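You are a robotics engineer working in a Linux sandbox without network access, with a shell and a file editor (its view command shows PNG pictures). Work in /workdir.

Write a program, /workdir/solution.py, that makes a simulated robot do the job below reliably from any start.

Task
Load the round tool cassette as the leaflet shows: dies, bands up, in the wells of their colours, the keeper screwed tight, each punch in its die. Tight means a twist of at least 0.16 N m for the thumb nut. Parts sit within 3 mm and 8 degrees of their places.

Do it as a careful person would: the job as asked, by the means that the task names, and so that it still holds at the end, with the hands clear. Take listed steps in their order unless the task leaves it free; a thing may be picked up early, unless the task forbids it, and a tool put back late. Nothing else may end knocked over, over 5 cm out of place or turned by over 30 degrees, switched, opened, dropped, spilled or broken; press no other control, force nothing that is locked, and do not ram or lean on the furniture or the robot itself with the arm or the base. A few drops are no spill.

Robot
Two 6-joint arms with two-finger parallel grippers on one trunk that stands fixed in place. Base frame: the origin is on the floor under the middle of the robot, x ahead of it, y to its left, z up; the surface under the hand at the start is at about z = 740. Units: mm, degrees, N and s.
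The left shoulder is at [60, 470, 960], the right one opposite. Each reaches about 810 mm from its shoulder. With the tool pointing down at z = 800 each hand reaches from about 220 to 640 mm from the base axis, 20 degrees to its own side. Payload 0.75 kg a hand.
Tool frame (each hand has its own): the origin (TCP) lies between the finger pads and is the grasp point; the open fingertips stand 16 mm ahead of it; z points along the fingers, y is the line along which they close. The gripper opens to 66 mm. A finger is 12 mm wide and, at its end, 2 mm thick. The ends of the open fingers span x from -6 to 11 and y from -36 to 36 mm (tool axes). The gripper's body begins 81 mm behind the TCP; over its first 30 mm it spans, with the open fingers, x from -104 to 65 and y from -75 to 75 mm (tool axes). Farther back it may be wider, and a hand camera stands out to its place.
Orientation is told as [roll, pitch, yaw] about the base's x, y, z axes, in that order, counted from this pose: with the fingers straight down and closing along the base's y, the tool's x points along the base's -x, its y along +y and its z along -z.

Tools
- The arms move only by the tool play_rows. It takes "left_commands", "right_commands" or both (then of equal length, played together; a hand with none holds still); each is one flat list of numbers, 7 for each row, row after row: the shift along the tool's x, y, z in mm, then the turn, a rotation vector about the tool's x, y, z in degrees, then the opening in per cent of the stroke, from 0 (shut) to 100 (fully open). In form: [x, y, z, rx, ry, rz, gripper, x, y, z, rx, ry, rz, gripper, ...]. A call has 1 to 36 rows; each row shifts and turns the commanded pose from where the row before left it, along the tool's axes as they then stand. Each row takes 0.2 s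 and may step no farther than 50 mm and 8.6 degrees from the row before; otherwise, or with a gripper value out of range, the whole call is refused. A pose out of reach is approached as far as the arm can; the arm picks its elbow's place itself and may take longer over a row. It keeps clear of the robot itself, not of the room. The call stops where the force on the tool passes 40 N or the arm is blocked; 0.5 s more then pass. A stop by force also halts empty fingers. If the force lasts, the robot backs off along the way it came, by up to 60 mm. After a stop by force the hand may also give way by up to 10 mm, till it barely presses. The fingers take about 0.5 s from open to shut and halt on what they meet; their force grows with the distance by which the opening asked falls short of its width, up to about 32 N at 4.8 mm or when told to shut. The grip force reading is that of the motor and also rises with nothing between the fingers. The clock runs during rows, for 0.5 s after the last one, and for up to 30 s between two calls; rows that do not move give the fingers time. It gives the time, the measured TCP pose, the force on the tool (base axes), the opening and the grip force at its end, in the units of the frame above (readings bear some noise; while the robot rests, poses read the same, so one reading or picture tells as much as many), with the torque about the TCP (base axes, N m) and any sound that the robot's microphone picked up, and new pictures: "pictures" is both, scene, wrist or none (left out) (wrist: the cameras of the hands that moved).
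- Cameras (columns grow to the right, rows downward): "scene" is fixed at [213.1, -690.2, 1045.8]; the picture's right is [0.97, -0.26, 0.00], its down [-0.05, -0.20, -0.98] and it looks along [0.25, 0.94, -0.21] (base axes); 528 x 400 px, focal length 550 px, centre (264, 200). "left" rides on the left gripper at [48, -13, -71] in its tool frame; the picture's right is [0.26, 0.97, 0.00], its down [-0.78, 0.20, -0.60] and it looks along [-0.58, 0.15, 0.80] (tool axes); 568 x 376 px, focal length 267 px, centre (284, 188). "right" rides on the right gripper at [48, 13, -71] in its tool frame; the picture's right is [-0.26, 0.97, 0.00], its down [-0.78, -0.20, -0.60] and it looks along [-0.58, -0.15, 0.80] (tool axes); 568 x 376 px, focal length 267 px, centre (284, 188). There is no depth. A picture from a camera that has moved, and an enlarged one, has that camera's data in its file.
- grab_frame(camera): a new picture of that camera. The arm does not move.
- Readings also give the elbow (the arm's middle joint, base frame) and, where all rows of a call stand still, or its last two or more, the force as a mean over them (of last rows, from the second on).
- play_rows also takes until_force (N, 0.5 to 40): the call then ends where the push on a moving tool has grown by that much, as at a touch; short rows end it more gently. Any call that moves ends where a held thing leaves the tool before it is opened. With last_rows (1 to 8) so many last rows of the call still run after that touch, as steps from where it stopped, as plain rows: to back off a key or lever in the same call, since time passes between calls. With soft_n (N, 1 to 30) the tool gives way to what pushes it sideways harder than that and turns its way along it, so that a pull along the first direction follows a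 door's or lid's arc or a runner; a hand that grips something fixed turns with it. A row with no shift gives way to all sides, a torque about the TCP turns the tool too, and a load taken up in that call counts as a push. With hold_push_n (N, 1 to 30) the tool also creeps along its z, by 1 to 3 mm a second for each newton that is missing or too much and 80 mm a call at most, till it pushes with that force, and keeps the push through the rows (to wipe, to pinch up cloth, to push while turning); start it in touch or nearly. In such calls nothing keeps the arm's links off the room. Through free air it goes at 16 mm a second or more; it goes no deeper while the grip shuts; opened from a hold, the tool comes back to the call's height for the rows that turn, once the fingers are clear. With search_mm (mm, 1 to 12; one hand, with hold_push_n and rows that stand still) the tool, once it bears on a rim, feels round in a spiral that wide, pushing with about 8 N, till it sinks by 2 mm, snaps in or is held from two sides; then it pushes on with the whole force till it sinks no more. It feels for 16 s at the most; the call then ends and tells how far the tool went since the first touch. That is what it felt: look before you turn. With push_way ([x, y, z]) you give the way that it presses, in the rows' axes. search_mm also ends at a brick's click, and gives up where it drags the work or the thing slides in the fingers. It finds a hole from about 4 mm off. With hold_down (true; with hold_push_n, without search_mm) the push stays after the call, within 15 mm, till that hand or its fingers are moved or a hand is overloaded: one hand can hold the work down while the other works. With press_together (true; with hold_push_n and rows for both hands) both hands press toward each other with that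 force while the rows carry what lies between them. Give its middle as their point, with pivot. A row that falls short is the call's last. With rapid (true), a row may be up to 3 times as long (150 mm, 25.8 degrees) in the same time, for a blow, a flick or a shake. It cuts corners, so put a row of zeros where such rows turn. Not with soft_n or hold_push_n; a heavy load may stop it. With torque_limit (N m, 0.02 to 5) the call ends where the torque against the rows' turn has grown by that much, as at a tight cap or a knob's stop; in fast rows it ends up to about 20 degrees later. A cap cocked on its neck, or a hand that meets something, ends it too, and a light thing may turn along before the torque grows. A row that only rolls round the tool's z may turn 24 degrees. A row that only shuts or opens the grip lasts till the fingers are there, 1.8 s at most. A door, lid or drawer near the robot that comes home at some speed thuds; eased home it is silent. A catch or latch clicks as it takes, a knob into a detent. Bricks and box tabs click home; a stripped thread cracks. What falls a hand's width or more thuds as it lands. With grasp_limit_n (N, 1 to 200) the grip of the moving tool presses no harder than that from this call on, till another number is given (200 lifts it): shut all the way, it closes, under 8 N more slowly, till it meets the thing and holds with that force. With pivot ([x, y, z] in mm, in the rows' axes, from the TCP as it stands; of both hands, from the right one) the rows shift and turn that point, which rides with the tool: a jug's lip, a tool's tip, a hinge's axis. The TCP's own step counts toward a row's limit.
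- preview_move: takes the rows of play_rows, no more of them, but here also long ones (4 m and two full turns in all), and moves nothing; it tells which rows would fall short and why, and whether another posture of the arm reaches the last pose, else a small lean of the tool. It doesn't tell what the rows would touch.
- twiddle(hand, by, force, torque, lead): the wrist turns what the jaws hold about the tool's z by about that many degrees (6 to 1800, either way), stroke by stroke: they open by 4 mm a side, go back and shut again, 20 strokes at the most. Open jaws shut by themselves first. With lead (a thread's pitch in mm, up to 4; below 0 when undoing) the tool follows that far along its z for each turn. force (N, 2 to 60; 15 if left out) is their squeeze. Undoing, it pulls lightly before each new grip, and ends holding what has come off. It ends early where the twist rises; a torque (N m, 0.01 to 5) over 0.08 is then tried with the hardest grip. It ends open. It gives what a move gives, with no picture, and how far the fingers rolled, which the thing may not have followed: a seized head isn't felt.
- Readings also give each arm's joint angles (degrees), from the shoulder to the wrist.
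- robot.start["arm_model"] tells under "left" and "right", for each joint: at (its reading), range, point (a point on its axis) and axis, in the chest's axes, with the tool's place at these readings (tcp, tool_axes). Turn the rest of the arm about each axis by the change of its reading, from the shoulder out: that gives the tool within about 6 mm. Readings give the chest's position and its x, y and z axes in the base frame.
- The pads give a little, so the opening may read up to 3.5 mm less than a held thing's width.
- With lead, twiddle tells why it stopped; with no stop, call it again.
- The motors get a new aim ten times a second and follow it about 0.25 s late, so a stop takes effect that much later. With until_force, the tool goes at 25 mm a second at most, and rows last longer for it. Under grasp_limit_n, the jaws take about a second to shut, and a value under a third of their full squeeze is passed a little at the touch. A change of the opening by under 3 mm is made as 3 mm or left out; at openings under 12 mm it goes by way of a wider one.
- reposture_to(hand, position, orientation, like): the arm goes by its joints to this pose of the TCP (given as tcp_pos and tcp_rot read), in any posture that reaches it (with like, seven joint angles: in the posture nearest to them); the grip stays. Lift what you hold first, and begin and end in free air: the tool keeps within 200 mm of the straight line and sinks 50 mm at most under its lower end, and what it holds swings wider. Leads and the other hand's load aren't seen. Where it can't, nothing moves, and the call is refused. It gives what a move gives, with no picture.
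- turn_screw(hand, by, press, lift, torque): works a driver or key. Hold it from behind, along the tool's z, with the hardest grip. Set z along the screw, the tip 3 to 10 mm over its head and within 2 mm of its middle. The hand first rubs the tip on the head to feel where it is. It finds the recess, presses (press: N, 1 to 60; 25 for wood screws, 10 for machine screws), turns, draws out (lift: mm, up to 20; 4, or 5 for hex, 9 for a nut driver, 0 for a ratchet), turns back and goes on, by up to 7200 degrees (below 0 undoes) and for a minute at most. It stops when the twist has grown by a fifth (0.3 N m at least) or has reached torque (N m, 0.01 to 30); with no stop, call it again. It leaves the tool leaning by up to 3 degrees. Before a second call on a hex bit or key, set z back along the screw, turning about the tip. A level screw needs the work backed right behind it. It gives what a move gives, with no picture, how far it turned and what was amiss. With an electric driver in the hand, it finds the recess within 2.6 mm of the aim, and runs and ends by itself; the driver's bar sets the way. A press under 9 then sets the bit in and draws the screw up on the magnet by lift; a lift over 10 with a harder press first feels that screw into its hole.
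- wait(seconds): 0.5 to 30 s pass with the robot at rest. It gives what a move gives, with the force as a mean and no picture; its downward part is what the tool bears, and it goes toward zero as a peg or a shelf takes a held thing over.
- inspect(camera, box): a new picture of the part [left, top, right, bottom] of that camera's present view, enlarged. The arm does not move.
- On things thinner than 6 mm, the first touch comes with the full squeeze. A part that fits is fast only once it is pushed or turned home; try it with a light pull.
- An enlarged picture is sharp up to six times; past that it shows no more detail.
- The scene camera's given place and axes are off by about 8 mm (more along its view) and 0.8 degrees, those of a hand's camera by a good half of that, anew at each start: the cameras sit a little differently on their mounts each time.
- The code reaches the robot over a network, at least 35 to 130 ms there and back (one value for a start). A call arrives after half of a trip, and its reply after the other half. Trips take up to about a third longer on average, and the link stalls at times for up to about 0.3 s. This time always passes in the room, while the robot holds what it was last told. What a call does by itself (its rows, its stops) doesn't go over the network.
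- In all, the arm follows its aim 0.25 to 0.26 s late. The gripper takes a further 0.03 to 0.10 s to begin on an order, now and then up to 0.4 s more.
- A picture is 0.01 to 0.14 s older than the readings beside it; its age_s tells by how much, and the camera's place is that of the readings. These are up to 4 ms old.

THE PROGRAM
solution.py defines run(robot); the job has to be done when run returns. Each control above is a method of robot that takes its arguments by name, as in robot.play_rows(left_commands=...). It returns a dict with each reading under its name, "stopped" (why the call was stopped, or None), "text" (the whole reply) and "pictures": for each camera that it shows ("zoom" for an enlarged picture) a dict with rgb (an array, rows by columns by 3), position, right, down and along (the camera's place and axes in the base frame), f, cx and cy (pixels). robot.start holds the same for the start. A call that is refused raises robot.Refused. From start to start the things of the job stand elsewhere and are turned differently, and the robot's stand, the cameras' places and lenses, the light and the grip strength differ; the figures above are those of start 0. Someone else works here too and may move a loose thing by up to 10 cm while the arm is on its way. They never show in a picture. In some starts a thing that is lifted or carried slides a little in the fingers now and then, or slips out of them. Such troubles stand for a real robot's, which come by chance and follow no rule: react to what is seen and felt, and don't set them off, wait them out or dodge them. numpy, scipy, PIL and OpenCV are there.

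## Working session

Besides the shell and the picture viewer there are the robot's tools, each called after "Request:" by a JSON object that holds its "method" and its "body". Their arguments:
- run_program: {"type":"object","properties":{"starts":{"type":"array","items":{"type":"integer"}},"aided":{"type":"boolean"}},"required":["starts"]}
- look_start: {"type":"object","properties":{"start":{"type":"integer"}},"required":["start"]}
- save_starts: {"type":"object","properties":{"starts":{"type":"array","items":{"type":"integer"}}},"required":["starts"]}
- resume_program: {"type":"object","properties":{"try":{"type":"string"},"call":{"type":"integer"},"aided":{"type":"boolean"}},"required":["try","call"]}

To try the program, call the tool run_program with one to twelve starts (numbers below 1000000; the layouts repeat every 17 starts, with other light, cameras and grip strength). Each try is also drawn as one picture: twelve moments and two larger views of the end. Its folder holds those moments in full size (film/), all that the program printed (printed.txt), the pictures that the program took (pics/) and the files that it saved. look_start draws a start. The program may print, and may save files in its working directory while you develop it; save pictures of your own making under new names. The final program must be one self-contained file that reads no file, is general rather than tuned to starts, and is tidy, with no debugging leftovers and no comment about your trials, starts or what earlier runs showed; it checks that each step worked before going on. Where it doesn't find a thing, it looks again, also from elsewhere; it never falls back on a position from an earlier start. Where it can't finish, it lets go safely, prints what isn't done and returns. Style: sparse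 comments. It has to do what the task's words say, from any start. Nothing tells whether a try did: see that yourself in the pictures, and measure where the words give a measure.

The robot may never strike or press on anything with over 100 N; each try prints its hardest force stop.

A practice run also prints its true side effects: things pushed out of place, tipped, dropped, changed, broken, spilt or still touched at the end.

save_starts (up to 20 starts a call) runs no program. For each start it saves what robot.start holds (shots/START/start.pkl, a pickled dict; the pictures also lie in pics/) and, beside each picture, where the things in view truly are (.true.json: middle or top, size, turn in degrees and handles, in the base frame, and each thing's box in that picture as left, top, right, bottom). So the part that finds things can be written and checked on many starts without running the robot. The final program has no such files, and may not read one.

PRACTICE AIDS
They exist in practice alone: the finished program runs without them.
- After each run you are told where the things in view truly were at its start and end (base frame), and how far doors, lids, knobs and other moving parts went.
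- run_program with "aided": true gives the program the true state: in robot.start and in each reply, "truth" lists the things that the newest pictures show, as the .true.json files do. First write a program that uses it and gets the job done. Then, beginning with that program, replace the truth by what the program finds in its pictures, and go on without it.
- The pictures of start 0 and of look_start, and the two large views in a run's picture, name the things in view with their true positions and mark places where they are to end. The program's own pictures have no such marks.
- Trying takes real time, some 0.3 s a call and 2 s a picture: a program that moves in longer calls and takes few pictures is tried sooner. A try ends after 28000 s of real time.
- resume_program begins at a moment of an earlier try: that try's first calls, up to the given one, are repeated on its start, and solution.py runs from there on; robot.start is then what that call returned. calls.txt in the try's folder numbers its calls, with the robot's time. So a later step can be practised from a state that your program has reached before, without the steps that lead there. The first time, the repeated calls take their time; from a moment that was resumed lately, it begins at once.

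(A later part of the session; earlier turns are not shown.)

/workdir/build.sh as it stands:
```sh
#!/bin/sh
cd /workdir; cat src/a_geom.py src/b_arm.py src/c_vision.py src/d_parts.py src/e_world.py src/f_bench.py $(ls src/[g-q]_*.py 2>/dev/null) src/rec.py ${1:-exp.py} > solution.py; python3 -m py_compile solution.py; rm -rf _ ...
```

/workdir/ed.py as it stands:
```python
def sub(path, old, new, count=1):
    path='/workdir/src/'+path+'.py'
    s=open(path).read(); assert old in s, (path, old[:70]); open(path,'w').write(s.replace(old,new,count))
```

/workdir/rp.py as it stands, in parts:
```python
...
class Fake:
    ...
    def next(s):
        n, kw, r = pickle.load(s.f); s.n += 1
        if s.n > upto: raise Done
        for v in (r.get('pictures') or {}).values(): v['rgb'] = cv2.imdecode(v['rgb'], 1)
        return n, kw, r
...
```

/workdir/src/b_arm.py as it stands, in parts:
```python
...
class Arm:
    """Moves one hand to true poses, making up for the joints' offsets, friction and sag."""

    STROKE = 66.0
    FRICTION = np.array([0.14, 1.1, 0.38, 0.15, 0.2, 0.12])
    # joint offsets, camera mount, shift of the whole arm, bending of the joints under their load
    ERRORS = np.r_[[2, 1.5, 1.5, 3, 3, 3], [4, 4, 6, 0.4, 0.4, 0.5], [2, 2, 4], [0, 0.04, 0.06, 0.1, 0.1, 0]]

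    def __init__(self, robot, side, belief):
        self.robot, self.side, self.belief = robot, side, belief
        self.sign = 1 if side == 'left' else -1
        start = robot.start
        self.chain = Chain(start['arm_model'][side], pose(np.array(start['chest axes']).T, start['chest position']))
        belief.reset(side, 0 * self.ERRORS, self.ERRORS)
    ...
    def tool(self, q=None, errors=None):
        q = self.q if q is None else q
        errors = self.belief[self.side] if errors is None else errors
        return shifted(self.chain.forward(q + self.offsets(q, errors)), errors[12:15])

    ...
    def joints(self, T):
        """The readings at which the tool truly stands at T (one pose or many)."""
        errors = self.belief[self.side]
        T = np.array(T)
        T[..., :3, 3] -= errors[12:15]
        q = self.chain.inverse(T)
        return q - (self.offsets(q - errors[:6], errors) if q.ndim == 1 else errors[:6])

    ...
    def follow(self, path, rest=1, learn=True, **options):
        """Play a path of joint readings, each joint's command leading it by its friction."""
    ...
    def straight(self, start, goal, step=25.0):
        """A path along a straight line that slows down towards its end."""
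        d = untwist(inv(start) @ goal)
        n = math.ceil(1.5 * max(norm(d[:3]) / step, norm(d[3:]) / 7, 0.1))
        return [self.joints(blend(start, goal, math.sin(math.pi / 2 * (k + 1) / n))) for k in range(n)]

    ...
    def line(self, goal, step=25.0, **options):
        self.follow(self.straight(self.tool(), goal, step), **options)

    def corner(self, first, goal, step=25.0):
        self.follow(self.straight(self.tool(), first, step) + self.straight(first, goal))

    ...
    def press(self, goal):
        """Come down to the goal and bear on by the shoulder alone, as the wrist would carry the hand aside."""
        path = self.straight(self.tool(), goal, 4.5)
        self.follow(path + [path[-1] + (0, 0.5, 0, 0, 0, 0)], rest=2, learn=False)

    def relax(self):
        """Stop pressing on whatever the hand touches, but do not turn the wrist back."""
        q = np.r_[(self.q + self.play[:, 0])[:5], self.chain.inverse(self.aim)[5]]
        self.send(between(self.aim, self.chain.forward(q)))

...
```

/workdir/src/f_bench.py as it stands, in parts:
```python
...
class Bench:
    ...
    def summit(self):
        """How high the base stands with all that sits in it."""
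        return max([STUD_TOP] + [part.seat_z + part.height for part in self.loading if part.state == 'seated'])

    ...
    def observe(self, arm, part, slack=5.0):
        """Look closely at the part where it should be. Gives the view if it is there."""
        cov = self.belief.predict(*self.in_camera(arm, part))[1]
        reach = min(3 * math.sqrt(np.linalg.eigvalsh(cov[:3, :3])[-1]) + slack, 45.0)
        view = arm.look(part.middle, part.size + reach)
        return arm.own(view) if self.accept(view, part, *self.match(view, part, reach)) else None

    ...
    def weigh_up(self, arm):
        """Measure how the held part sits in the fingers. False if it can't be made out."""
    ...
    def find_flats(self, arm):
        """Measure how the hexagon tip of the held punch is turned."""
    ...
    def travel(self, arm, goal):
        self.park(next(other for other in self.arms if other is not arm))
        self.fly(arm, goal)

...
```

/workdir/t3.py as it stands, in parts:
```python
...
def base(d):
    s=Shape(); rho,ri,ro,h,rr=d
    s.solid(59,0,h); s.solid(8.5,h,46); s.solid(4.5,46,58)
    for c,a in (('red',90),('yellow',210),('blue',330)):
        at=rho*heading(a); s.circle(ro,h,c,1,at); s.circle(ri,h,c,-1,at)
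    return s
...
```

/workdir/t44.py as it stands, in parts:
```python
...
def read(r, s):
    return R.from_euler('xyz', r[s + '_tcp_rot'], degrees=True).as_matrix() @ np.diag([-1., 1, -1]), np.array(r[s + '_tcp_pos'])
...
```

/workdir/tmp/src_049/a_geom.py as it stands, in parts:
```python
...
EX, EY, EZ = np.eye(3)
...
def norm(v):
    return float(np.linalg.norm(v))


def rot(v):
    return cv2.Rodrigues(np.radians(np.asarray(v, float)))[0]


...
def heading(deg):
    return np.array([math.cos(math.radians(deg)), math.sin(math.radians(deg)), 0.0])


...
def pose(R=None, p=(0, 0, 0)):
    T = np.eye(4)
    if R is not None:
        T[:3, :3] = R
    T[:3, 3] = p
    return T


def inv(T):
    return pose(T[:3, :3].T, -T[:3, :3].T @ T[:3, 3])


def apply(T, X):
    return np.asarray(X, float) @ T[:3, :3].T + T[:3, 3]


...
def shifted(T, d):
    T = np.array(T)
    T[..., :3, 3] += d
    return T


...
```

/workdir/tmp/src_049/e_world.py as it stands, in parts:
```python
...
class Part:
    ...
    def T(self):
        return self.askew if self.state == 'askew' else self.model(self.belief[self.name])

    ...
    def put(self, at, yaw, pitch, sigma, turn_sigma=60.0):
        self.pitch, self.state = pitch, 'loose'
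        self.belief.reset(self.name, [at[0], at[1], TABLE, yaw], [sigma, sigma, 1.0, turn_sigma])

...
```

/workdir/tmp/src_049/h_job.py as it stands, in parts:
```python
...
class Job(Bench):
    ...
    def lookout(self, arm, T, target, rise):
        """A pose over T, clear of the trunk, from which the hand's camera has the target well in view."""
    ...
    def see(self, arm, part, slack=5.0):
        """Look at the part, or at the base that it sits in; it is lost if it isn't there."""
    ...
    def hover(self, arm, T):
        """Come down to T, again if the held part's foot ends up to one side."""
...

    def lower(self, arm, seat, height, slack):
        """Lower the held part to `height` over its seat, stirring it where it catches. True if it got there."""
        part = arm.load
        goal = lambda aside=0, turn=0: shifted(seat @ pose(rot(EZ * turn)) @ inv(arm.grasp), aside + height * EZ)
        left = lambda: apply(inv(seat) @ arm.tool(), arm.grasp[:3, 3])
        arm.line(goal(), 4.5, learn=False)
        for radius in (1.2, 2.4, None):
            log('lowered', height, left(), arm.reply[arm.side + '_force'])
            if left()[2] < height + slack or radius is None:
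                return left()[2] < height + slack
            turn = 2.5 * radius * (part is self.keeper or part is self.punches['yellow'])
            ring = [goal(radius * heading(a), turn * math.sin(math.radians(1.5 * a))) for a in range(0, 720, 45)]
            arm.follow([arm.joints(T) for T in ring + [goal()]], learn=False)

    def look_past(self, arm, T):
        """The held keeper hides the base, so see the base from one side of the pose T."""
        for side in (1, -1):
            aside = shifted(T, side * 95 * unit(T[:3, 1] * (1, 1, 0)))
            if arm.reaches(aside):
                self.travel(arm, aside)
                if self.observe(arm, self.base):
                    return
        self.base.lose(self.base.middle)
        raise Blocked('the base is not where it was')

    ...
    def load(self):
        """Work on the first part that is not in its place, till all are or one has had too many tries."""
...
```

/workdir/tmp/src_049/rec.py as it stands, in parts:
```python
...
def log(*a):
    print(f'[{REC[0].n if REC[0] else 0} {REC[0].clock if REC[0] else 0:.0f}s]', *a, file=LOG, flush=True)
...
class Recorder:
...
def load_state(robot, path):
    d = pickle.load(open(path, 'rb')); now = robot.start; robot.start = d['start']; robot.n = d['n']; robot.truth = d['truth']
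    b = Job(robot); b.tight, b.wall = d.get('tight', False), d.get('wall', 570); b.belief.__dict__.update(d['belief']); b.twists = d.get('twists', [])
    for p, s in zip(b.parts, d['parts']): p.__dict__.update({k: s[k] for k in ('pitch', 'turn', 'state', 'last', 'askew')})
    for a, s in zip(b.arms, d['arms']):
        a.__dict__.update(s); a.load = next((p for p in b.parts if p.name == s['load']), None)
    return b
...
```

```bash
cd /workdir && python3 - <<'EOF'
from ed import sub
s = open('src/h_job.py').read()
a = s.index('    def lower(self'); b = s.index('    def look_past')
open('tmp/lower_old.py', 'w').write(s[a:b])
s = s[:a] + '''    def lower(self, arm, seat, height, slack):
        """Lower the held part to `height` over its seat, stirring it lightly where it catches. True if it got there."""
        part = arm.load
        goal = lambda level, aside=0, turn=0: shifted(seat @ pose(rot(EZ * turn)) @ inv(arm.grasp), aside + level * EZ)
        left = lambda: apply(inv(seat) @ arm.tool(), arm.grasp[:3, 3])[2]
        arm.line(goal(height), 4.5, learn=False)
        for radius in (1.2, 2.4, 3.6):
            level, turn = left(), 2.5 * radius * (part is self.keeper or part is self.punches['yellow'])
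            log('lowered', height, apply(inv(seat) @ arm.tool(), arm.grasp[:3, 3]), arm.reply[arm.side + '_force'])
            if level < height + slack:
                break
            ring = [goal(level - 1, radius * heading(a), turn * math.sin(math.radians(1.5 * a))) for a in range(0, 720, 45)]
            arm.follow([arm.joints(T) + arm.BEARING for T in ring + [goal(level - 1)]], learn=False)
            log('stirred', radius, apply(inv(seat) @ arm.tool(), arm.grasp[:3, 3]))
            if left() < level - 1.2:
                arm.line(goal(height), 4.5, learn=False)
        log('lower ends', left() < height + slack, round(left(), 1))
        return left() < height + slack

''' + s[b:]
open('src/h_job.py', 'w').write(s)
sub('b_arm', '''        """Come down to the goal and bear on by the shoulder alone, as the wrist would carry the hand aside."""
        path = self.straight(self.tool(), goal, 4.5)
        self.follow(path + [path[-1] + (0, 0.5, 0, 0, 0, 0)], rest=2, learn=False)''',
'''        """Come down to the goal and bear on lightly."""
        path = self.straight(self.tool(), goal, 4.5)
        self.follow(path + [path[-1] + self.BEARING], rest=2, learn=False)''')
sub('b_arm', "    # joint offsets, camera mount", "    # a light push down is made by the shoulder alone, as the wrist would carry the hand aside\n    BEARING = np.array([0, 0.5, 0, 0, 0, 0])\n    # joint offsets, camera mount")
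EOF
cat > exp4.py <<'EOF'


def find_state(robot, names):
    now = robot.start
    def off(name):
        d = pickle.load(open(name, 'rb'))
        return sum(norm(a['read'][:3, 3] - now[a['side'] + '_tcp_pos']) for a in d['arms'])
    return load_state(robot, min(names, key=off))


def run(robot):
    import glob
    job = find_state(Recorder(robot), glob.glob('/workdir/runs/050*/state_*.pkl') + glob.glob('/workdir/runs/043*/state_*.pkl'))
    arm = next(a for a in job.arms if a.load); part = arm.load
    depth, clear = part.mouth_z - part.seat_z, job.summit() - part.seat_z
    seat = lambda turn=None: job.base.T @ job.seat(part, turn)
    goal = lambda height: shifted(seat() @ inv(arm.grasp), height * EZ)
    if part.kind == 'punch': job.find_flats(arm)
    turns = job.turns(part)
    part.turn = turns[job.planner.put(arm, [shifted(seat(turn), (part.drop + 1.5) * EZ) for turn in turns])]
    over = job.lookout(arm, goal(0), apply(seat(), depth * EZ), clear + 22)
    if part is job.keeper:
        job.look_past(arm, over); job.travel(arm, goal(clear + 14))
    else:
        job.travel(arm, over); job.see(arm, job.base); job.weigh_up(arm)
        arm.corner(goal(clear + 15), goal(depth + 15))
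    for off, turn in [(0 * EZ, 0), (0 * EZ, 5), (0 * EZ, -5)] + [(1.6 * heading(a), t) for a, t in zip(range(0, 360, 60), (0, 3, 0, -3, 0, 0))]:
        if part is not job.keeper: job.observe(arm, job.base)
        job.weigh_up(arm)
        place = shifted(seat() @ pose(rot(EZ * turn)), off)
        job.hover(arm, shifted(place @ inv(arm.grasp), (depth + 3) * EZ))
        n = job.robot.n
        ok = job.lower(arm, place, depth - 8, 4.5)
        print(part.name, off, turn, ok, job.robot.n - n, job.base.T[:2, 3])
        arm.relax()
        arm.line(shifted(arm.tool(), 24 * EZ), 6)
        arm.line(goal(depth + 15))
EOF
./build.sh exp4.py; python3 lg.py 043_start346 'TRUTH (keeper|yellow punch).*held' | cut -c1-100; grep -h "lowered -" runs/043*/log.txt | sed 's/.*lowered//' | tr -d '[]' | awk '{ if ($4>4.5) print }'
```

```text
== 043_start346
[128 166s] TRUTH keeper [402.0, -73.0, 790.0] -89.0 0 | believed held 0 [0. 0. 8.5] 0
[227 362s] TRUTH yellow punch [405.0, 183.0, 817.0] -20.0 1 | believed held 0 [0. 0. 31.] 0
 -5.0  2.89 -0.74  9.36 7.9, 7.8, 18.0
 -5.0  2.91 -0.8   9.05 -15.1, -25.9, 12.0
 -5.0  1.33 -1.03  5.62 -1.4, -4.5, 16.3
 -5.0  0.54 -1.06  5.12 -5.5, -8.6, 12.8
 -5.0 2.27 0.48 4.87 -11.7, -17.4, 8.1
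```

Request:
{"method": "resume_program", "body": {"try": "043_start346", "call": 128, "aided": true}}

```text
start 346: the program ran to its end; ended at 322 s after 98 calls; force stops 0; side effects: cas keeper is still touched; picture: runs/054_start346/film.png
truly, at the start (base frame, mm): cassette base middle [475.0, 77.0, 769.0], turned -89.0 degrees; red upsetting die middle [576.0, 152.0, 753.0], turned -85.0 degrees; red upsetting punch middle [553.0, 214.0, 771.0], turned -132.0 degrees; yellow hexagon die middle [293.0, 303.0, 753.0], turned -5.0 degrees; yellow hexagon punch middle [405.0, 181.0, 771.0], turned -20.0 degrees; blue piercing die middle [576.0, 73.0, 753.0], turned -169.0 degrees; blue piercing punch middle [446.0, -205.0, 771.0], turned 115.0 degrees; keeper disc middle [405.0, -76.0, 748.0], turned -89.0 degrees; thumb nut middle [319.0, 15.0, 748.0], turned 143.0 degrees; punch stand middle [560.0, -85.0, 752.0], turned -90.0 degrees; carbide segment middle [395.0, -337.0, 754.0], turned 110.0 degrees; carbide segment middle [460.0, -337.0, 754.0], turned -110.0 degrees
truly, at the end (base frame, mm): cassette base middle [473.0, 79.0, 769.0], turned -89.0 degrees; red upsetting die middle [506.0, 79.0, 759.0], turned -48.0 degrees; red upsetting punch middle [553.0, 214.0, 771.0], turned -132.0 degrees; yellow hexagon die middle [457.0, 107.0, 759.0], turned 1.0 degrees; yellow hexagon punch middle [405.0, 181.0, 771.0], turned -20.0 degrees; blue piercing die middle [457.0, 50.0, 759.0], turned -120.0 degrees; blue piercing punch middle [446.0, -205.0, 771.0], turned 115.0 degrees; keeper disc middle [474.0, 79.0, 807.0], turned -89.0 degrees; thumb nut middle [319.0, 15.0, 748.0], turned 143.0 degrees; punch stand middle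 [560.0, -85.0, 752.0], turned -90.0 degrees; leaflet middle [798.0, 44.0, 873.0], turned -78.0 degrees; carbide segment middle [395.0, -395.0, 754.0], turned -10.0 degrees; carbide segment middle [395.0, -337.0, 754.0], turned 110.0 degrees; carbide segment middle [460.0, -395.0, 754.0], turned 10.0 degrees; flanged casing middle [465.0, -520.0, 757.0], turned -90.0 degrees; carbide segment middle [460.0, -337.0, 754.0], turned -110.0 degrees
keeper [0. 0. 0.] 0 True 3 [468.11  73.97]
keeper [0. 0. 0.] 5 True 3 [468.11  73.97]
keeper [0. 0. 0.] -5 True 3 [468.11  73.97]
keeper [1.6 0.  0. ] 0 True 6 [468.11  73.97]
keeper [0.8  1.39 0.  ] 3 True 3 [468.11  73.97]
keeper [-0.8   1.39  0.  ] 0 True 3 [468.11  73.97]
keeper [-1.6  0.   0. ] -3 True 3 [468.11  73.97]
keeper [-0.8  -1.39  0.  ] 0 True 3 [468.11  73.97]
keeper [ 0.8  -1.39  0.  ] 0 True 3 [468.11  73.97]
```

Request:
{"method": "resume_program", "body": {"try": "043_start346", "call": 227, "aided": true}}

```text
start 346: the program ran to its end; ended at 454 s after 78 calls; force stops 0; side effects: cas punch yellow is still touched; picture: runs/055_start346/film.png
truly, at the start (base frame, mm): cassette base middle [475.0, 77.0, 769.0], turned -89.0 degrees; red upsetting die middle [576.0, 152.0, 753.0], turned -85.0 degrees; red upsetting punch middle [553.0, 214.0, 771.0], turned -132.0 degrees; yellow hexagon die middle [293.0, 303.0, 753.0], turned -5.0 degrees; yellow hexagon punch middle [405.0, 181.0, 771.0], turned -20.0 degrees; blue piercing die middle [576.0, 73.0, 753.0], turned -169.0 degrees; blue piercing punch middle [446.0, -205.0, 771.0], turned 115.0 degrees; keeper disc middle [405.0, -76.0, 748.0], turned -89.0 degrees; thumb nut middle [319.0, 15.0, 748.0], turned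 143.0 degrees; punch stand middle [560.0, -85.0, 752.0], turned -90.0 degrees; carbide segment middle [395.0, -337.0, 754.0], turned 110.0 degrees; carbide segment middle [460.0, -337.0, 754.0], turned -110.0 degrees
truly, at the end (base frame, mm): cassette base middle [473.0, 79.0, 769.0], turned -92.0 degrees; red upsetting punch middle [553.0, 214.0, 771.0], turned -132.0 degrees; yellow hexagon die middle [457.0, 108.0, 759.0], turned -2.0 degrees; yellow hexagon punch middle [457.0, 108.0, 819.0], turned -2.0 degrees; blue piercing die middle [456.0, 51.0, 759.0], turned -122.0 degrees; blue piercing punch middle [446.0, -205.0, 771.0], turned 115.0 degrees; keeper disc middle [473.0, 79.0, 780.0], turned -91.0 degrees; thumb nut middle [473.0, 79.0, 797.0], turned 163.0 degrees; punch stand middle [560.0, -85.0, 752.0], turned -90.0 degrees; leaflet middle [798.0, 44.0, 873.0], turned -78.0 degrees; carbide segment middle [395.0, -395.0, 754.0], turned -10.0 degrees; carbide segment middle [395.0, -337.0, 754.0], turned 110.0 degrees; carbide segment middle [460.0, -395.0, 754.0], turned 10.0 degrees; flanged casing middle [465.0, -520.0, 757.0], turned -90.0 degrees; carbide segment middle [460.0, -337.0, 754.0], turned -110.0 degrees; carbide segment middle [525.0, -395.0, 754.0], turned 175.0 degrees
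yellow punch [0. 0. 0.] 0 True 1 [466.69  77.01]
yellow punch [0. 0. 0.] 5 True 1 [466.71  77.02]
yellow punch [0. 0. 0.] -5 True 1 [466.7   77.06]
yellow punch [1.6 0.  0. ] 0 True 1 [466.67  77.09]
yellow punch [0.8  1.39 0.  ] 3 True 3 [466.65  77.12]
yellow punch [-0.8   1.39  0.  ] 0 True 1 [466.59  77.16]
yellow punch [-1.6  0.   0. ] -3 True 1 [466.55  77.2 ]
yellow punch [-0.8  -1.39  0.  ] 0 True 1 [466.49  77.23]
yellow punch [ 0.8  -1.39  0.  ] 0 True 3 [466.46  77.25]
```

```bash
cd /workdir && grep -B4 -A6 -E "lowered -5.0 \[ ?(2.89|1.33)" runs/043*/log.txt | cut -c1-170 | sed 's/runs.043_//' | head -40
```

```text
start321/log.txt-[179 226s] hover [-1.02 -2.67 -6.2 ] [-0.44  0.3   0.32]
start321/log.txt-[181 228s] hover [-0.89 -0.46 -3.84] [-0.02  0.37  0.13]
start321/log.txt-[183 231s] hover [-0.84 -0.75 -1.68] [-0.21  0.02 -0.02]
start321/log.txt-[184 232s] lowered 6.0 [-0.14 -0.86 10.42] [3.5, 4.4, 10.1]
start321/log.txt:[185 234s] lowered -5.0 [ 2.89 -0.74  9.36] [7.9, 7.8, 18.0]
start321/log.txt-[186 238s] lowered -5.0 [ 2.91 -0.8   9.05] [-15.1, -25.9, 12.0]
start321/log.txt-[187 243s] lowered -5.0 [ 1.76 -0.61  1.94] [-8.6, -14.3, 6.8]
start321/log.txt-[191 247s] fit base 0 0.76 miss [ 0.91 -0.09  0.7   0.48  0.23  0.02] surprise 2.7
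start321/log.txt-[191 247s] check keeper 0.77 [ 0.26 -0.29 -0.71  0.08 -0.43 -0.41]
start321/log.txt-[191 247s] judge keeper [ 0.26 -0.29 -0.71  0.08 -0.43 -0.41] True
start321/log.txt-[191 247s] TRUTH keeper [371.0, 25.0, 780.0] 179.0 0 | believed seated 0 [372.05  22.1  781.12] 60
--
start332/log.txt-[141 186s] put 0.0 5.5
start332/log.txt-[142 188s] hover [ 0.35 -0.43  0.8 ] [-0.29  0.1   0.23]
start332/log.txt-[143 190s] lowered 6.0 [ 2.23 -0.45 11.1 ] [-6.8, -10.3, 7.2]
start332/log.txt-[144 194s] lowered 6.0 [ 0.85 -0.87  7.16] [-3.3, -8.2, 2.0]
start332/log.txt:[145 196s] lowered -5.0 [ 1.33 -1.03  5.62] [-1.4, -4.5, 16.3]
start332/log.txt-[146 200s] lowered -5.0 [ 2.51 -0.4   3.64] [-6.0, -10.0, 10.4]
start332/log.txt-[150 205s] fit base 0 0.73 miss [-0.6  -0.21  0.49  0.03  0.05 -0.13] surprise 1.3
start332/log.txt-[150 205s] check keeper 0.77 [ 0.3   0.04 -0.75  0.03 -0.36 -0.22]
start332/log.txt-[150 205s] judge keeper [ 0.3   0.04 -0.75  0.03 -0.36 -0.22] True
start332/log.txt-[150 205s] TRUTH keeper [350.0, -36.0, 780.0] -85.0 0 | believed seated 0 [347.98 -34.13 780.49] 36
start332/log.txt-[150 205s] TRUTH base [350.0, -37.0, 769.0] 36.0 0 | believed loose 0 [347.98 -34.13 768.99] 36
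--
start345/log.txt-[456 684s] held blue punch 0.76 [ 0.04  0.01 -0.07  0.05 -0.01  0.09] gap 16.7
start345/log.txt-[457 686s] hover [-0.14  1.95  0.34] [ 0.27 -0.02  0.09]
start345/log.txt-[459 688s] hover [ 0.25 -0.02 -0.54] [-0.12 -0.16 -0.08]
start345/log.txt-[460 690s] lowered 8.0 [0.27 0.12 7.83] [0.5, -2.2, 2.8]
start345/log.txt:[461 692s] lowered -5.0 [ 1.33 -0.1   0.23] [3.5, -2.3, 12.4]
start345/log.txt-[465 696s] fit base 0 0.63 miss [-0.24 -0.42  0.83 -0.    0.27 -0.36] surprise 2.2
start345/log.txt-[465 696s] check blue punch 0.73 [ 0.78  0.08 -0.38 -0.22 -0.39 -0.  ]
start345/log.txt-[465 696s] judge blue punch [ 0.78  0.08 -0.38 -0.22 -0.39 -0.  ] True
start345/log.txt-[465 696s] TRUTH blue punch [451.0, 52.0, 787.0] -101.0 0 | believed seated 0 [446.87  48.69 787.13] -32
start345/log.txt-[465 696s] TRUTH base [467.0, 81.0, 769.0] -91.0 0 | believed loose 0 [464.11  76.83 769.13] -92
start345/log.txt-[465 696s] state saved
--
start348/log.txt-[477 722s] hover [-1.26  0.23 -2.1 ] [-0.12 -0.08  0.02]
start348/log.txt-[479 724s] hover [0.59 1.14 0.7 ] [-0.01  0.18  0.01]
start348/log.txt-[481 726s] hover [-0.16 -0.33 -2.03] [-0.36  0.12  0.15]
start348/log.txt-[482 728s] lowered 8.0 [ 0.19 -0.08  9.47] [-8.9, -12.7, 1.9]
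```

```bash
cd /workdir && ./build.sh
```

```text
(no output)
```

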